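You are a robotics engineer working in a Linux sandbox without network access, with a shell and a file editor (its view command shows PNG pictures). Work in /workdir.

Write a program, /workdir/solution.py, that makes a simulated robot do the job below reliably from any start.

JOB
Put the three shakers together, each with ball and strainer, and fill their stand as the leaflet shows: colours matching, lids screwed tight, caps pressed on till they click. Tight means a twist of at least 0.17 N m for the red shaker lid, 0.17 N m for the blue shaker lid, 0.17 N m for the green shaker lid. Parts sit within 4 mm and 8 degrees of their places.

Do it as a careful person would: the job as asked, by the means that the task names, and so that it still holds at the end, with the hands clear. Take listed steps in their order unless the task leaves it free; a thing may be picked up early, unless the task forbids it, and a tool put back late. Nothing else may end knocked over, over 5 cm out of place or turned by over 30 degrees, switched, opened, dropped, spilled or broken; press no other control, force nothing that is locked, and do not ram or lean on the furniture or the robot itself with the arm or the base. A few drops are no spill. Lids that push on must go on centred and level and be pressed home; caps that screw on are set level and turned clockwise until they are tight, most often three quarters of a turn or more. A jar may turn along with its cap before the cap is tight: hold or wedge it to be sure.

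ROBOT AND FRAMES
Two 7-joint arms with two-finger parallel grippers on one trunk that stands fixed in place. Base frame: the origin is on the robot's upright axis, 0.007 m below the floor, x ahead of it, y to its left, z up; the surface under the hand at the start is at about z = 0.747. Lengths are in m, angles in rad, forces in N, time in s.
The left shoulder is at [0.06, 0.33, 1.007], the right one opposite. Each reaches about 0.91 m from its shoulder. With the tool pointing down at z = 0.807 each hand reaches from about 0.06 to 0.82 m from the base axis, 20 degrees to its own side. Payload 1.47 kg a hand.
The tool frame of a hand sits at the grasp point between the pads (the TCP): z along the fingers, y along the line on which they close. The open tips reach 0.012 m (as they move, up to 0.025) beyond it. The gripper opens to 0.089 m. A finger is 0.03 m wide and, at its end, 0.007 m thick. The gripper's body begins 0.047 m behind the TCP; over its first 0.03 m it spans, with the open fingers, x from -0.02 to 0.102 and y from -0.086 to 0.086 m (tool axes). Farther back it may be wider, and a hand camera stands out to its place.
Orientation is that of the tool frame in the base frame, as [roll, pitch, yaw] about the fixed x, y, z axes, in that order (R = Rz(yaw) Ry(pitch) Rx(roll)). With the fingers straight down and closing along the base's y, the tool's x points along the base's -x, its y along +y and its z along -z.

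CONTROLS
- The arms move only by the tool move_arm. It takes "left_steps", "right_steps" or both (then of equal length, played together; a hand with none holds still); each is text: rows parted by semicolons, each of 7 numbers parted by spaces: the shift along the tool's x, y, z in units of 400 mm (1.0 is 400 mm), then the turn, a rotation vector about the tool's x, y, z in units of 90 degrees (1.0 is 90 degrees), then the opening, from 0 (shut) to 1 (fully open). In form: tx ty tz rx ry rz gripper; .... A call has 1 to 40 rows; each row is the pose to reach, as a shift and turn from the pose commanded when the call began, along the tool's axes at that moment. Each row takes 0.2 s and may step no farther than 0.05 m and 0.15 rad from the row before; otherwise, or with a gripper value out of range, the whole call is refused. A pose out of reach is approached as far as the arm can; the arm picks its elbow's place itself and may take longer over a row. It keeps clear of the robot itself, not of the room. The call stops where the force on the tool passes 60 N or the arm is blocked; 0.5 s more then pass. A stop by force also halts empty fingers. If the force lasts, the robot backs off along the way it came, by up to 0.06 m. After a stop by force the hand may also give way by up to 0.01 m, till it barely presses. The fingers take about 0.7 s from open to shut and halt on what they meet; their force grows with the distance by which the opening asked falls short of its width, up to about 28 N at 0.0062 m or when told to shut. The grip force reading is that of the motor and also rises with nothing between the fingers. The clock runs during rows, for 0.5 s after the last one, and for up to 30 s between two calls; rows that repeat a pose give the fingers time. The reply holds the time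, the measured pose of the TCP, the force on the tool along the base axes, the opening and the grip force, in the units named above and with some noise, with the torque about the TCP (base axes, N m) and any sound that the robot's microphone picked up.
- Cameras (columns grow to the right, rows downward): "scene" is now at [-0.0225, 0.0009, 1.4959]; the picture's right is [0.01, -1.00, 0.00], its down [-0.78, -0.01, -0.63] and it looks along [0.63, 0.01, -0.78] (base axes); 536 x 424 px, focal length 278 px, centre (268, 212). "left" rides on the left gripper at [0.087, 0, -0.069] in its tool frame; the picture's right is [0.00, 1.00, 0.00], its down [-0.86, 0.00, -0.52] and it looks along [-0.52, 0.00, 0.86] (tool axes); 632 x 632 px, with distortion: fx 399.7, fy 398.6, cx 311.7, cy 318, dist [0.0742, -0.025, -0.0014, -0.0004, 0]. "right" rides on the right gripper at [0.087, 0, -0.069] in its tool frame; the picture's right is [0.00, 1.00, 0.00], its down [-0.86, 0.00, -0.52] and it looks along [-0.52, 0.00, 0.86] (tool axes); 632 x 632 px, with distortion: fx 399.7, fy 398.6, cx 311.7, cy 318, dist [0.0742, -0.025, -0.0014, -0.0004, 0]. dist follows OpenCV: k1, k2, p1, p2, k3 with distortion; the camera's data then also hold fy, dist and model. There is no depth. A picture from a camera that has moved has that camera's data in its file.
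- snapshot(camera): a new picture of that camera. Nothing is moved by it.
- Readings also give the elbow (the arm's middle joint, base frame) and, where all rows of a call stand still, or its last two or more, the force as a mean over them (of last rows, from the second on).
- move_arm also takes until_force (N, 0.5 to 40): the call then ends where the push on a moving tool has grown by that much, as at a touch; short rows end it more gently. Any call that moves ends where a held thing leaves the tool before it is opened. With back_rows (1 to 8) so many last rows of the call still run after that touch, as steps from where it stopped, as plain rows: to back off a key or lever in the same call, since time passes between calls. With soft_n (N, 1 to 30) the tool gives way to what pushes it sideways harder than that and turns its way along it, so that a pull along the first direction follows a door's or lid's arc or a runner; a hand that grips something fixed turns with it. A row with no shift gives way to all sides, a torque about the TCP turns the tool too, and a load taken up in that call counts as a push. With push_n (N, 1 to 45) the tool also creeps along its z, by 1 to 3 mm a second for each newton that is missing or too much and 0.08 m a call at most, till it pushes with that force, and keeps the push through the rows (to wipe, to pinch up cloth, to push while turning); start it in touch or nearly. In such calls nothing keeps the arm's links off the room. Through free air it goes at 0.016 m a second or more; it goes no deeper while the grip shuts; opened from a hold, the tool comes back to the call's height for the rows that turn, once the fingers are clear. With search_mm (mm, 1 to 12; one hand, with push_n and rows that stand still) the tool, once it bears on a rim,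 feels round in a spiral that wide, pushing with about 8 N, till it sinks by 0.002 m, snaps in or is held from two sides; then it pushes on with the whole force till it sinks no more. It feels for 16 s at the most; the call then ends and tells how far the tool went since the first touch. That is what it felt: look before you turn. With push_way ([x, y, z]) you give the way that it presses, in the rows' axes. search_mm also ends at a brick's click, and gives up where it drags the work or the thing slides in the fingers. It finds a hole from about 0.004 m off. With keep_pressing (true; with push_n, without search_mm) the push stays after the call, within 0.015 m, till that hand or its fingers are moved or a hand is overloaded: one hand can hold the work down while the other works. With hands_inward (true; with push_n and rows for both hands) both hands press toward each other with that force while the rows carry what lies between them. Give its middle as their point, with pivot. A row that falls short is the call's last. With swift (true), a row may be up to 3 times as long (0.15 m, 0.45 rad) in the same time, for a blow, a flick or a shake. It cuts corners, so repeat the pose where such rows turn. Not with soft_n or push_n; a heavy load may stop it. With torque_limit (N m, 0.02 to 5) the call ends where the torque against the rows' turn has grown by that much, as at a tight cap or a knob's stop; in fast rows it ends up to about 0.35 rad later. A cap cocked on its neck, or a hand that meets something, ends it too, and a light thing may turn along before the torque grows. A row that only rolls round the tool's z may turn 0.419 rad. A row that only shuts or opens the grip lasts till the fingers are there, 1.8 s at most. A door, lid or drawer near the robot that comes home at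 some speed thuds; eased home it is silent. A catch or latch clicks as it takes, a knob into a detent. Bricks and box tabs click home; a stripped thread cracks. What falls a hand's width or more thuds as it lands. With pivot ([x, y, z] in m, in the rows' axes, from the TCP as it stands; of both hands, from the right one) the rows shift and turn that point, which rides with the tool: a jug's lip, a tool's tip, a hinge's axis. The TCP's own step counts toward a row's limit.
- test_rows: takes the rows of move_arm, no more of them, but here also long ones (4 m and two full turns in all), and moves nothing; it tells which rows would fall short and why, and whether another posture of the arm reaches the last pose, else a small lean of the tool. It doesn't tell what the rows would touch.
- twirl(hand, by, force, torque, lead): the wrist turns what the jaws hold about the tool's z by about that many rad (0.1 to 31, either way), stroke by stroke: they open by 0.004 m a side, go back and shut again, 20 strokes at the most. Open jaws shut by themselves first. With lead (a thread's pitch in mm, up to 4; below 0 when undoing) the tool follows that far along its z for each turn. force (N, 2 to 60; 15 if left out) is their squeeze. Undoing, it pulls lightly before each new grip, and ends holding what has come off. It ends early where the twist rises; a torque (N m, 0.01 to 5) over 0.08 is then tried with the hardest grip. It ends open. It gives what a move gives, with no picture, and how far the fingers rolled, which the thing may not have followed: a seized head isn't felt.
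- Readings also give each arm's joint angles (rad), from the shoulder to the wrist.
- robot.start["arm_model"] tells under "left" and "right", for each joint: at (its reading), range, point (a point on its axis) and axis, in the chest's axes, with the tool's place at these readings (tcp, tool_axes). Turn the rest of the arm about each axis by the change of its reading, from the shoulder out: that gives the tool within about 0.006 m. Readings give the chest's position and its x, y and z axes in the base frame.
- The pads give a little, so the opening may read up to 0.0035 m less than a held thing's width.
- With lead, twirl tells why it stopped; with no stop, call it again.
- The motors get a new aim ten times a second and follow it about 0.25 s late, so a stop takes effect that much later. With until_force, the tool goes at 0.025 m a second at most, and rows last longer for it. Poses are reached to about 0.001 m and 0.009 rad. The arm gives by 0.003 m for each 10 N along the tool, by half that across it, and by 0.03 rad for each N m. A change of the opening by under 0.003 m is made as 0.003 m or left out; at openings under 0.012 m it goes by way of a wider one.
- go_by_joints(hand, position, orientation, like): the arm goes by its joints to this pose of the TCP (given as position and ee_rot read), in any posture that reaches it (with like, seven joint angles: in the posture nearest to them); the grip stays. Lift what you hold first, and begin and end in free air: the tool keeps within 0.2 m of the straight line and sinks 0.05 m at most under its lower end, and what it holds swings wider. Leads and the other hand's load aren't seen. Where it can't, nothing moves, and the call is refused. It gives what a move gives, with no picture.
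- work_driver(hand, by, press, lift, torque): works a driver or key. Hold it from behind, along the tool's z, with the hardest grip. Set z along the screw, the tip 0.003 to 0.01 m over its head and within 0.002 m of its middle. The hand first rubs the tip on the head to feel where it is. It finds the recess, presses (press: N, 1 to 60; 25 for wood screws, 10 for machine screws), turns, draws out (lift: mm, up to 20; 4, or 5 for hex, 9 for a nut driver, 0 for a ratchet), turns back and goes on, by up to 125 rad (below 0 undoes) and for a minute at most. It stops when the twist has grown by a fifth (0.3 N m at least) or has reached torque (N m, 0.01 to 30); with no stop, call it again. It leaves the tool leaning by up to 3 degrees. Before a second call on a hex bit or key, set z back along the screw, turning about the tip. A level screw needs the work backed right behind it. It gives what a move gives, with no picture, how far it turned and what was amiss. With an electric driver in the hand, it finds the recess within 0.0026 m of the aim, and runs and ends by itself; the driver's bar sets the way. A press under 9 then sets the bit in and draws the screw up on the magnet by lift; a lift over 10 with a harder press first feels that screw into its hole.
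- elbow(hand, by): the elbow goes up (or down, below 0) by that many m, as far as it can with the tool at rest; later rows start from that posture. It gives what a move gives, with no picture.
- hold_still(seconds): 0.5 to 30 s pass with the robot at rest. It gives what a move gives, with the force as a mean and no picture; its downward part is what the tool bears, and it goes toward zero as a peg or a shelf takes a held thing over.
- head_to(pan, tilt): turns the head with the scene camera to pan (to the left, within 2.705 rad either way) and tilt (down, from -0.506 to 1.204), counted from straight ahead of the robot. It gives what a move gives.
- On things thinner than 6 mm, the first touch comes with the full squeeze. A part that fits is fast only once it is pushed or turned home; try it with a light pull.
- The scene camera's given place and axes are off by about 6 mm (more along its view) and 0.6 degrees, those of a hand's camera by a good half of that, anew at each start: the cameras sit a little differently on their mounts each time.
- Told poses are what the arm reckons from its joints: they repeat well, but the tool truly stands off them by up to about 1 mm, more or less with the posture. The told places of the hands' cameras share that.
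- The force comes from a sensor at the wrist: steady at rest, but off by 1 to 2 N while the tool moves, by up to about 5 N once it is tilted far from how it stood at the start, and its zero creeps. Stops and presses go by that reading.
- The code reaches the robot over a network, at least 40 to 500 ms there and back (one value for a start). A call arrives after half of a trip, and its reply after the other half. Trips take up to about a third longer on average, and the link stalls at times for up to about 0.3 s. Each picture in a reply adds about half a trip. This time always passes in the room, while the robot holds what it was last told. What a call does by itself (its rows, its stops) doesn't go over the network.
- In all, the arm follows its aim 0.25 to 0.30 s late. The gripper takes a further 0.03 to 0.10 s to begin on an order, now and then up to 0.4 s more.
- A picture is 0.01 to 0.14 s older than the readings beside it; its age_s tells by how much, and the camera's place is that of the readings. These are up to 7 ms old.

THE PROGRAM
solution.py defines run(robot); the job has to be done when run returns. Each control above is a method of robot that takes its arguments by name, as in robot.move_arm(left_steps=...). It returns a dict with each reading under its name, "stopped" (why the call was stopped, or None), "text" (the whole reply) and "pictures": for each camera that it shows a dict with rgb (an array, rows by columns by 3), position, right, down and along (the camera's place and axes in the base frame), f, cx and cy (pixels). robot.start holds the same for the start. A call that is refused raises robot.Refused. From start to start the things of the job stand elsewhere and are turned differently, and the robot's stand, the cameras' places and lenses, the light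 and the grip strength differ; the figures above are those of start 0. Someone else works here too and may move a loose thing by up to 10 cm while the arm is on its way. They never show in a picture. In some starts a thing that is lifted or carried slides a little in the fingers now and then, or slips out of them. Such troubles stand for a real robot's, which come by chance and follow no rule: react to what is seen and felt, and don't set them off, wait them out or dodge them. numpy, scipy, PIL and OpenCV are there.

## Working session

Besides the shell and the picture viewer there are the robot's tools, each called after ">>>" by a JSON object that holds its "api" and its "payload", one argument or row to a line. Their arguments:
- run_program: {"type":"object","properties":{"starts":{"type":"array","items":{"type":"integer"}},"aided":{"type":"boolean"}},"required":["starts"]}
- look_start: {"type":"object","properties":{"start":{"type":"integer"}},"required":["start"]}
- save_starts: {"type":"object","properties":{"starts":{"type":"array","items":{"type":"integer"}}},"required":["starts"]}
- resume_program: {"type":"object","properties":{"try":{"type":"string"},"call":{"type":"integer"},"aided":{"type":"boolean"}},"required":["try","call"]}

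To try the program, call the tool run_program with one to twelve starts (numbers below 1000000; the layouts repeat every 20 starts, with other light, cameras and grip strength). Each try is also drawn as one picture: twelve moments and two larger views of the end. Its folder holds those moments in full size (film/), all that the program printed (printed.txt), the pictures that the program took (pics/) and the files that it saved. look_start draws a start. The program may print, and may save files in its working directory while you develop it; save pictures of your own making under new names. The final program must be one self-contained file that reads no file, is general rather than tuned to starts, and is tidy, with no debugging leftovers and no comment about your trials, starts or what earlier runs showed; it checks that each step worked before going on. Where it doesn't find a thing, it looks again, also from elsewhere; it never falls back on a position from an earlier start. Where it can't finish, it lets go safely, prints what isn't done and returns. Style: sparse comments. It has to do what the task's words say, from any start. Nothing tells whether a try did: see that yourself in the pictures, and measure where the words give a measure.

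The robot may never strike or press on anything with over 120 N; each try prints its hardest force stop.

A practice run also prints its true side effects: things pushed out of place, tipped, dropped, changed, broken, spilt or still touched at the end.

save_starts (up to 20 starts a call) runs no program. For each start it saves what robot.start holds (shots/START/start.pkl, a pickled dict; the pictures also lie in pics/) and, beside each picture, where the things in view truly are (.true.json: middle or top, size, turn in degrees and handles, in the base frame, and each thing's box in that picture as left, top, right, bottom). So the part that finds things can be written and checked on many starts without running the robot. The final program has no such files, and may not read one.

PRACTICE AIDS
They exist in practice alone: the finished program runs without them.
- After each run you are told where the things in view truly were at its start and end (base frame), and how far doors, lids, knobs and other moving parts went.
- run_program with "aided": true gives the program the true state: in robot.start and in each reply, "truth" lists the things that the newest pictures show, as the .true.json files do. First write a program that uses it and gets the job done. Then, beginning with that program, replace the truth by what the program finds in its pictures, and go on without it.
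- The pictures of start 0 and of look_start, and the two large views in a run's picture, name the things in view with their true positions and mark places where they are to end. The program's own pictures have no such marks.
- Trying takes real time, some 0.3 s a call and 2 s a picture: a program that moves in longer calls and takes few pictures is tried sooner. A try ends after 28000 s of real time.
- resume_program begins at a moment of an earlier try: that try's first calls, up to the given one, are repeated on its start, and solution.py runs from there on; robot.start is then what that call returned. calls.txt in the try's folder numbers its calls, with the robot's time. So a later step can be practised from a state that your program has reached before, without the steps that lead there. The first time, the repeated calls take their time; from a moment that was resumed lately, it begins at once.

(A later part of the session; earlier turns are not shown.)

View /workdir/dev/scenes.png

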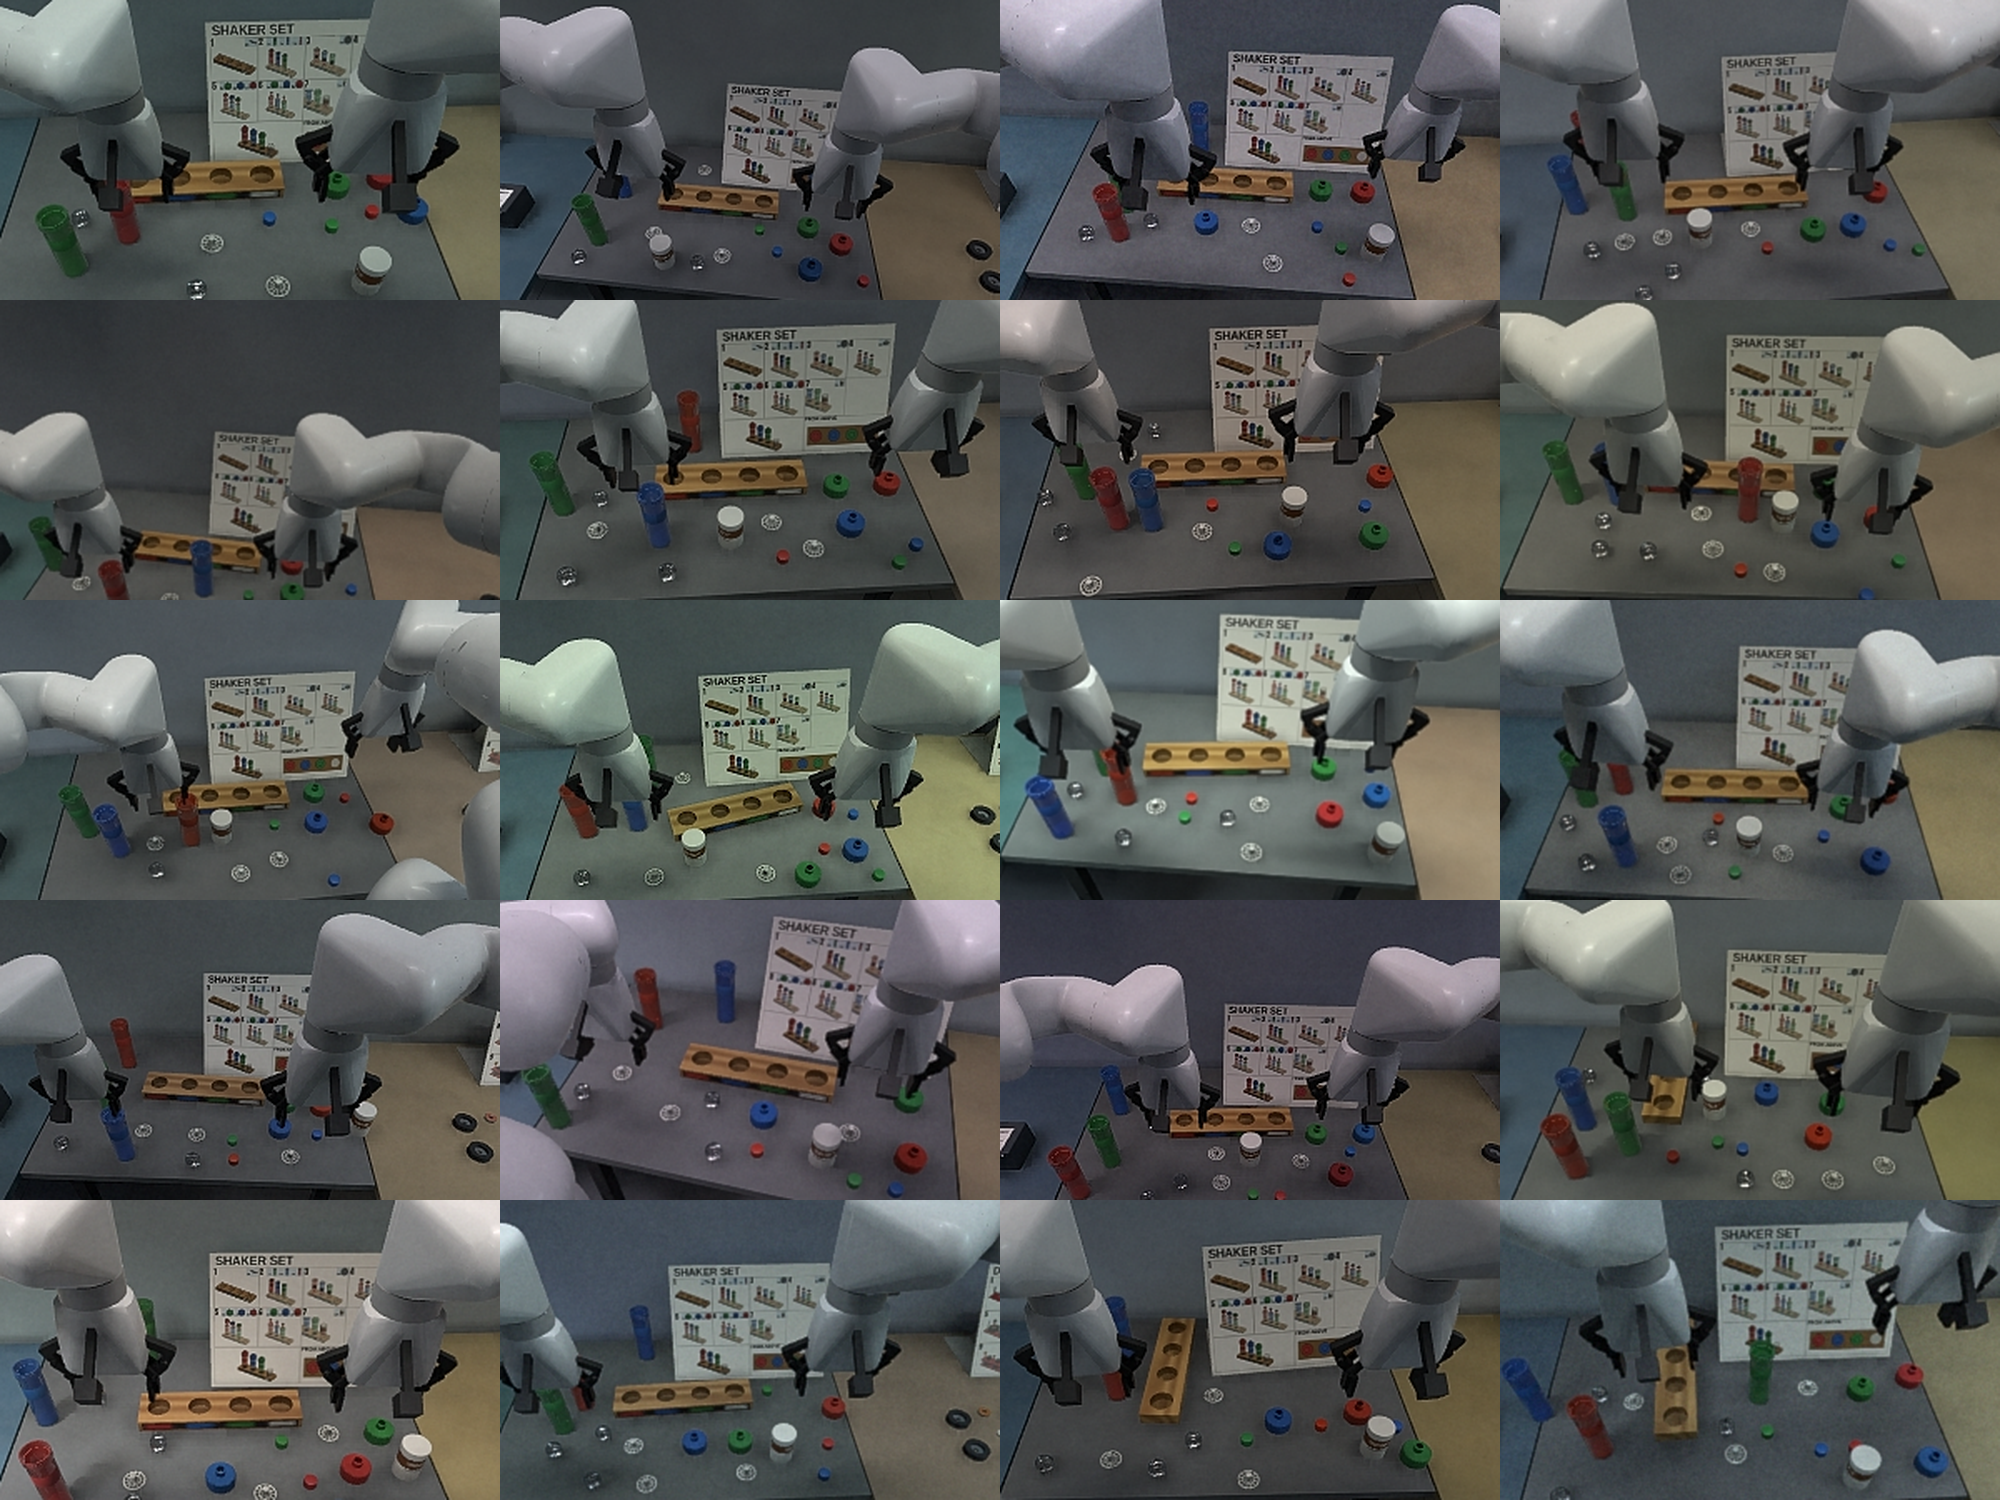

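>>> {"api": "run_program", "payload": {
  "starts": [0],
  "aided": true
}}

```text
start 0: the program ran to its end; ended at 7 s after 8 calls; force stops 0; side effects: none; picture: runs/003_start0/film.png
truly, at the start (base frame, m): shaker stand middle [0.689, 0.073, 0.763], turned -86.0 degrees; red shaker cup middle [0.552, 0.211, 0.825], turned -177.0 degrees; whisk ball middle [0.418, 0.064, 0.764], turned -177.0 degrees; strainer middle [0.722, 0.318, 0.758], turned -22.0 degrees; blue shaker cup middle [0.818, 0.325, 0.825], turned -105.0 degrees; whisk ball middle [0.575, 0.378, 0.764], turned -67.0 degrees; strainer middle [0.532, 0.041, 0.758], turned 55.0 degrees; green shaker cup middle [0.473, 0.303, 0.825], turned 118.0 degrees; whisk ball middle [0.582, 0.312, 0.764], turned -44.0 degrees; strainer middle [0.435, -0.085, 0.758], turned 115.0 degrees; whey tub middle [0.444, -0.249, 0.789], turned 81.0 degrees; red shaker lid middle [0.713, -0.326, 0.768], turned -92.0 degrees; red spout cap middle [0.614, -0.29, 0.756], turned 102.0 degrees; blue shaker lid middle [0.618, -0.374, 0.768], turned -117.0 degrees; blue spout cap middle [0.593, -0.075, 0.756], turned 61.0 degrees; green shaker lid middle [0.686, -0.223, 0.768], turned -121.0 degrees
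truly, at the end (base frame, m): shaker stand middle [0.689, 0.073, 0.763], turned -86.0 degrees; red shaker cup middle [0.552, 0.211, 0.825], turned -177.0 degrees; whisk ball middle [0.418, 0.064, 0.764], turned -177.0 degrees; strainer middle [0.722, 0.318, 0.758], turned -22.0 degrees; blue shaker cup middle [0.818, 0.325, 0.825], turned -105.0 degrees; whisk ball middle [0.575, 0.378, 0.764], turned -67.0 degrees; strainer middle [0.532, 0.041, 0.758], turned 55.0 degrees; green shaker cup middle [0.473, 0.303, 0.825], turned 118.0 degrees; whisk ball middle [0.582, 0.312, 0.764], turned -44.0 degrees; strainer middle [0.435, -0.085, 0.758], turned 115.0 degrees; whey tub middle [0.444, -0.249, 0.789], turned 81.0 degrees; red shaker lid middle [0.713, -0.326, 0.768], turned -92.0 degrees; red spout cap middle [0.614, -0.29, 0.756], turned 102.0 degrees; blue shaker lid middle [0.618, -0.374, 0.768], turned -117.0 degrees; blue spout cap middle [0.593, -0.075, 0.756], turned 61.0 degrees; green shaker lid middle [0.686, -0.223, 0.768], turned -121.0 degrees
0, 0.0]
left_torque: [0.0, -0.02, -0.01]
left_width: 0.0887
left_finger_force: 0.0
left_joint angles: [0.826, -0.19, -0.346, 2.129, -0.068, 1.192, -2.63]
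left_elbow: [0.0681, 0.3472, 1.3038]
right_position: [0.6995, -0.1302, 0.92]
right_ee_rot: [-3.138, 0.696, -3.142]
right_contact_force: [-0.3, -0.4, -0.1]
right_torque: [0.02, -0.04, 0.05]
right_width: 0.0887
right_finger_force: 0.0
right_joint angles: [0.848, 0.468, -0.571, 1.953, -0.126, 0.136, -2.611]
right_elbow: [0.195, -0.2198, 1.2491]
right joints allow a turn about the tool's z of: [6.283, -1.047]
chest position: [0.0001, 0.0, 1.007]
chest axes: [[1.0, 0.0, 0.0], [0.0, 1.0, 0.0], [0.0, 0.0, 1.0]]
head pan, tilt: [0.012, 0.894]
[]
taken
time_s: 5.4
left_position: [0.4396, 0.1446, 1.0024]
left_ee_rot: [-3.142, 0.0, 3.141]
left_contact_force: [-0.1, -0.1, -0.2]
left_torque: [0.01, -0.01, 0.0]
left_width: 0.0887
left_finger_force: 0.1
left_joint angles: [0.826, -0.19, -0.346, 2.129, -0.068, 1.192, -2.63]
left_elbow: [0.0681, 0.3472, 1.3038]
right_position: [0.7607, -0.1301, 0.881]
right_ee_rot: [3.131, 0.804, 3.138]
right_contact_force: [-0.1, -0.4, 0.2]
right_torque: [0.02, 0.02, 0.05]
right_width: 0.0887
right_finger_force: 0.1
right_joint angles: [0.707, 0.707, -0.49, 1.77, -0.106, -0.028, -2.59]
right_elbow: [0.247, -0.202, 1.1999]
right joints allow a turn about the tool's z of: [6.283, -1.222]
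chest position: [0.0001, 0.0, 1.007]
chest axes: [[1.0, 0.0, 0.0], [0.0, 1.0, 0.0], [0.0, 0.0, 1.0]]
head pan, tilt: [0.012, 0.894]
[]
time_s: 7.0
left_position: [0.4396, 0.1446, 1.0025]
left_ee_rot: [-3.142, 0.0, 3.141]
left_contact_force: [-0.1, 0.1, 0.0]
left_torque: [-0.02, -0.01, -0.01]
left_width: 0.0887
left_finger_force: 0.1
left_joint angles: [0.826, -0.19, -0.346, 2.129, -0.068, 1.192, -2.63]
left_elbow: [0.0681, 0.3472, 1.3038]
right_position: [0.7593, -0.1288, 0.98]
right_ee_rot: [-3.14, 0.8, 3.14]
right_contact_force: [-0.4, -0.6, 0.4]
right_torque: [0.02, 0.01, 0.07]
right_width: 0.0887
right_finger_force: 0.0
right_joint angles: [0.763, 0.536, -0.539, 1.723, -0.084, 0.19, -2.67]
right_elbow: [0.2149, -0.2191, 1.236]
right joints allow a turn about the tool's z of: [6.283, -0.873]
chest position: [0.0001, 0.0, 1.007]
chest axes: [[1.0, 0.0, 0.0], [0.0, 1.0, 0.0], [0.0, 0.0, 1.0]]
head pan, tilt: [0.012, 0.894]
[]
left hand would fall short: row 1 (row 1: the arm is stretched; short by 0.187 m and 0.0 rad; no clear posture reaches the last pose from here)
['Refused', '_answer', '_n', 'start']
```

```bash
cd /workdir; ls runs/003_start0 runs/003_start0/*/; cat runs/003_start0/calls.txt; python3 - <<'E'
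from PIL import Image
import glob
fs=sorted(glob.glob('runs/003_start0/pics/*right.png'))[-3:]
print(fs)
Image.open(fs[0]).rotate(180).resize((1400,1400),Image.LANCZOS).save('dev/a.png')
Image.open(fs[1]).rotate(180).resize((1400,1400),Image.LANCZOS).save('dev/b.png')
Image.open(fs[2]).rotate(180).resize((1400,1400),Image.LANCZOS).save('dev/c.png')
E
```

```text
runs/003_start0:
calls.txt
film
film.png
pics
printed.txt
solution.py

runs/003_start0/film/:
00_0s.png
01_0s.png
02_0s.png
03_5s.png
04_5s.png
05_5s.png
06_5s.png
07_5s.png
08_5s.png
09_7s.png
10_7s.png
11_7s.png

runs/003_start0/pics/:
000_left.json
000_left.png
000_right.json
000_right.png
000_scene.json
000_scene.png
003_right.json
003_right.png
006_right.json
006_right.png
008_right.json
008_right.png
1 2.2 s move_arm
2 3.9 s move_arm
3 4.0 s snapshot
4 5.4 s move_arm
5 5.5 s snapshot
6 7.0 s move_arm
7 7.0 s snapshot
8 7.2 s test_rows
['runs/003_start0/pics/003_right.png', 'runs/003_start0/pics/006_right.png', 'runs/003_start0/pics/008_right.png']
```

View /workdir/dev/b.png

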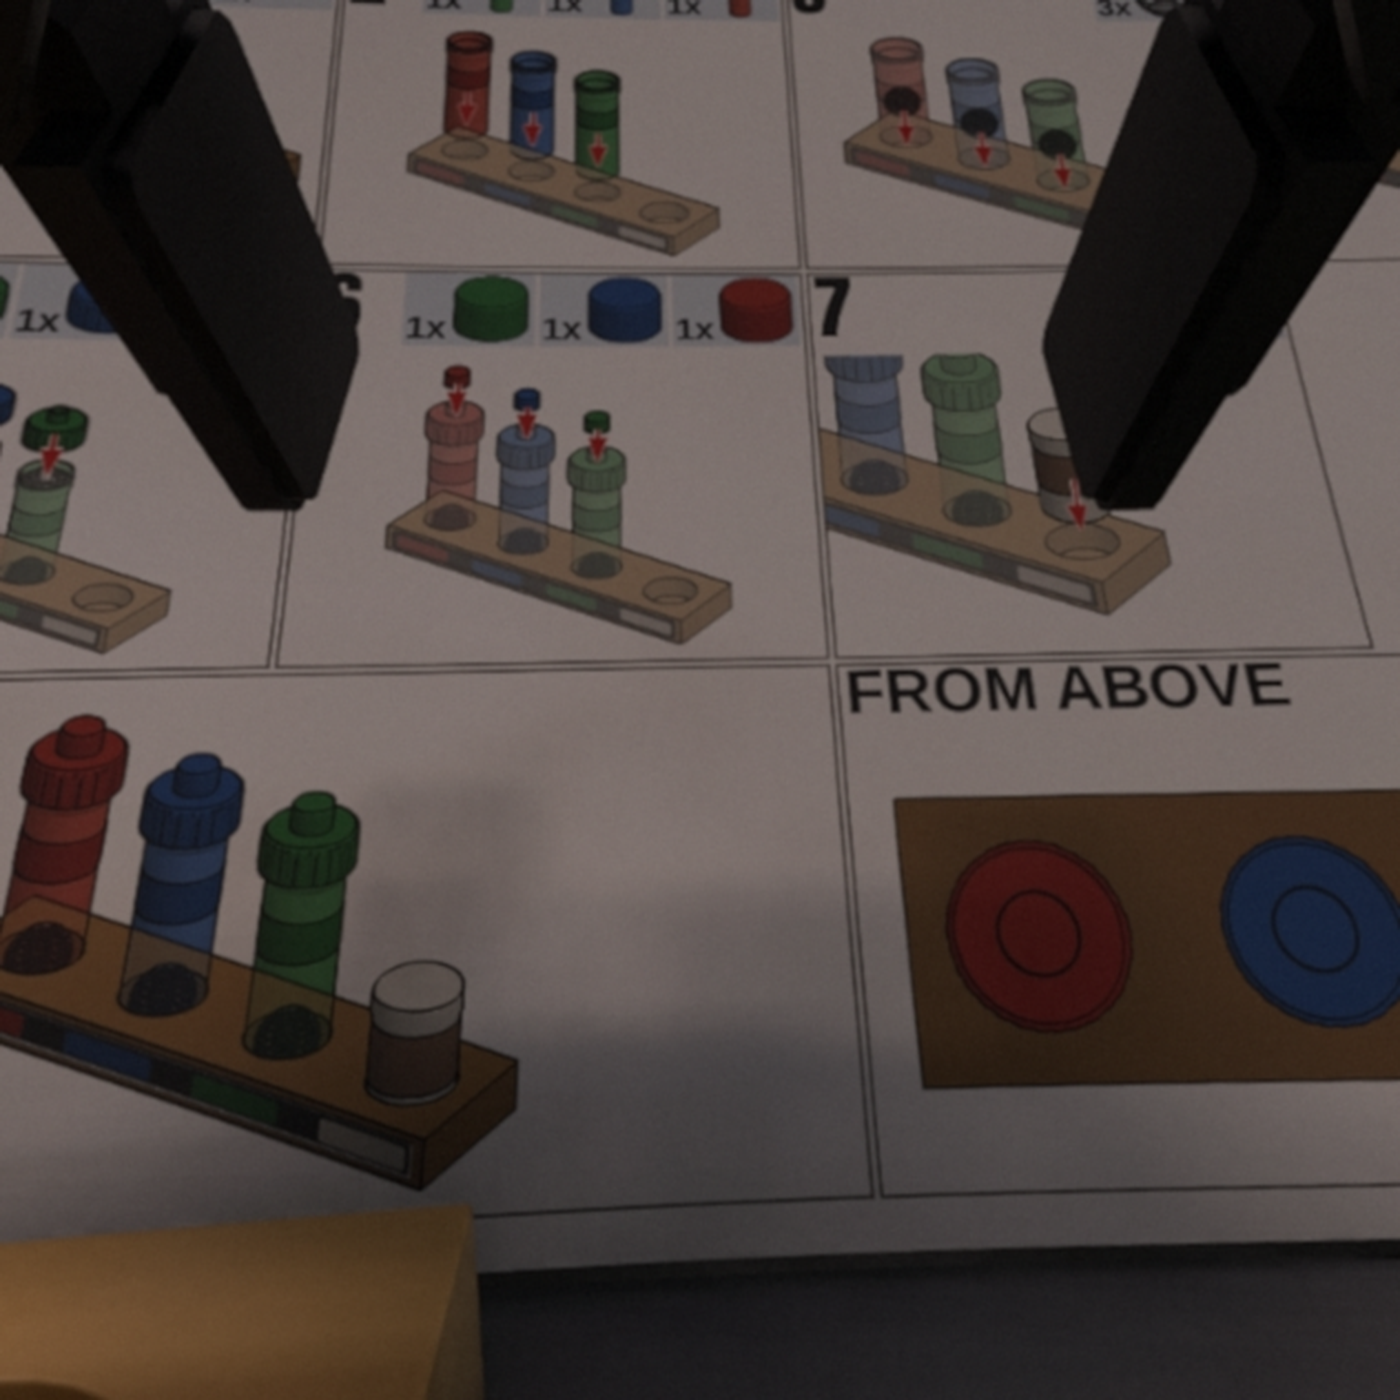

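View /workdir/dev/c.png

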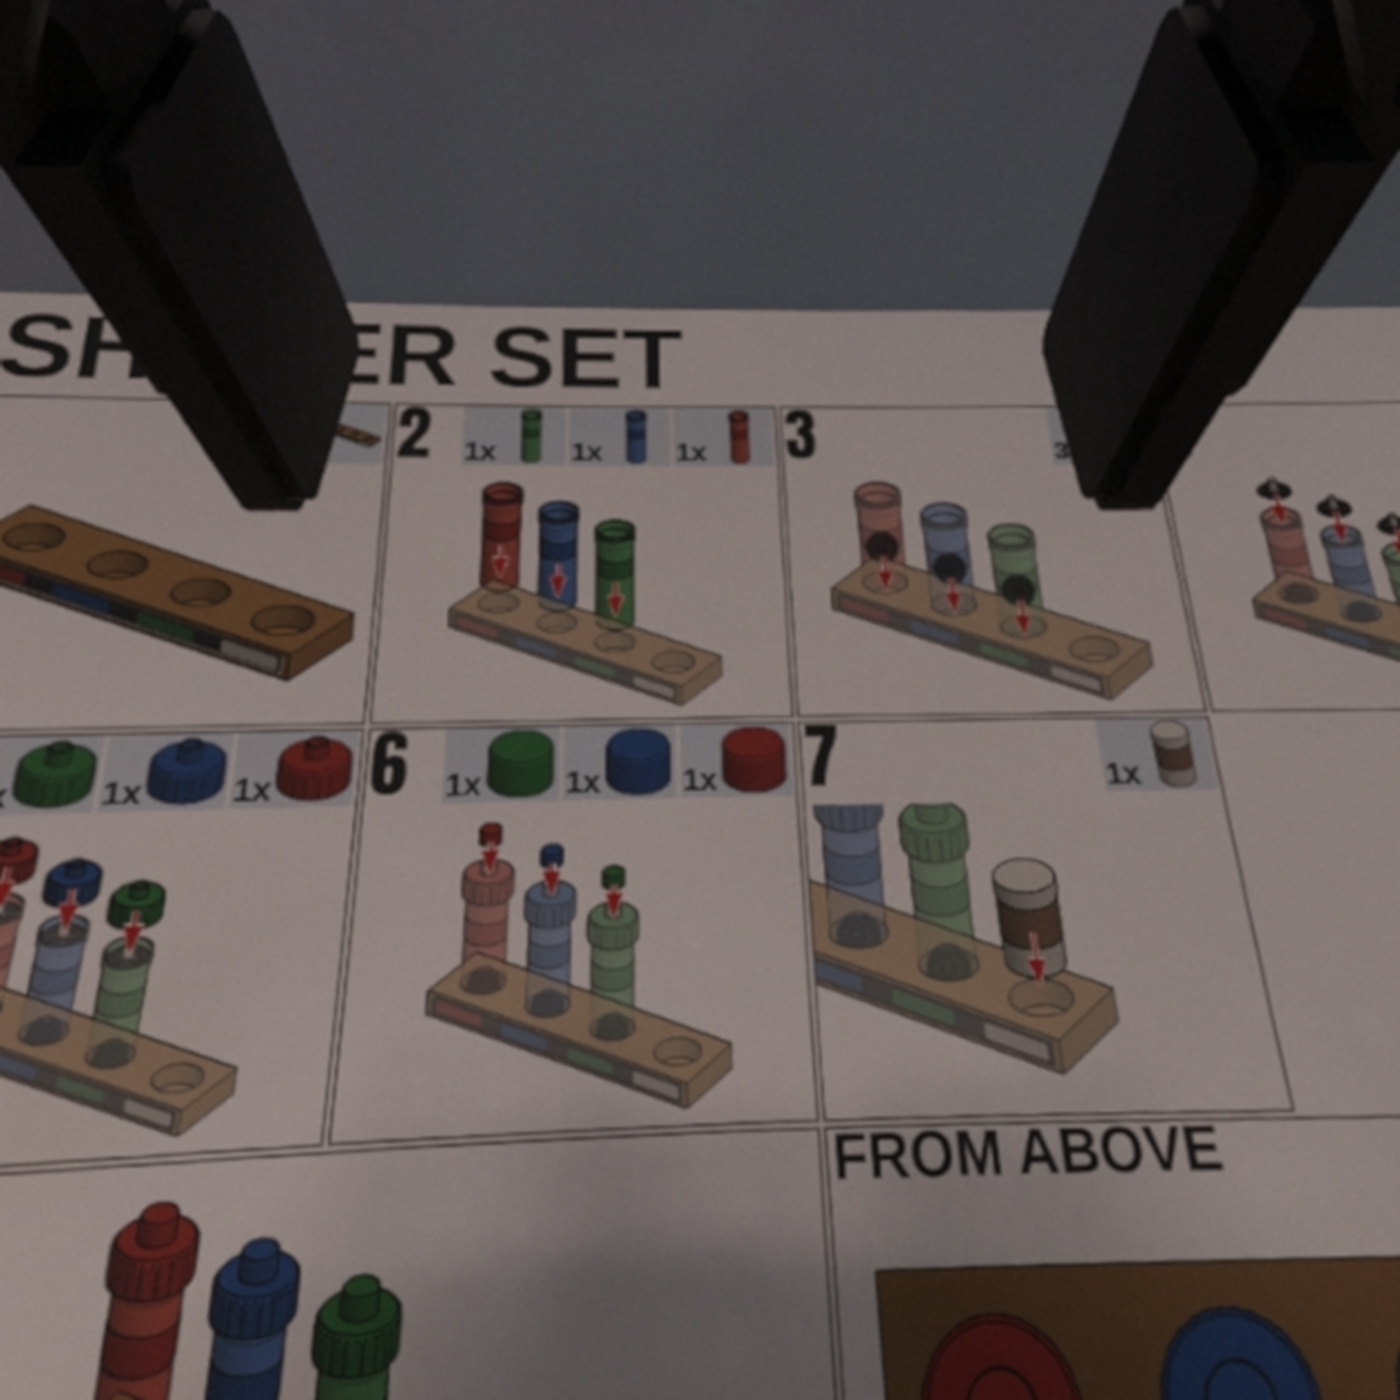

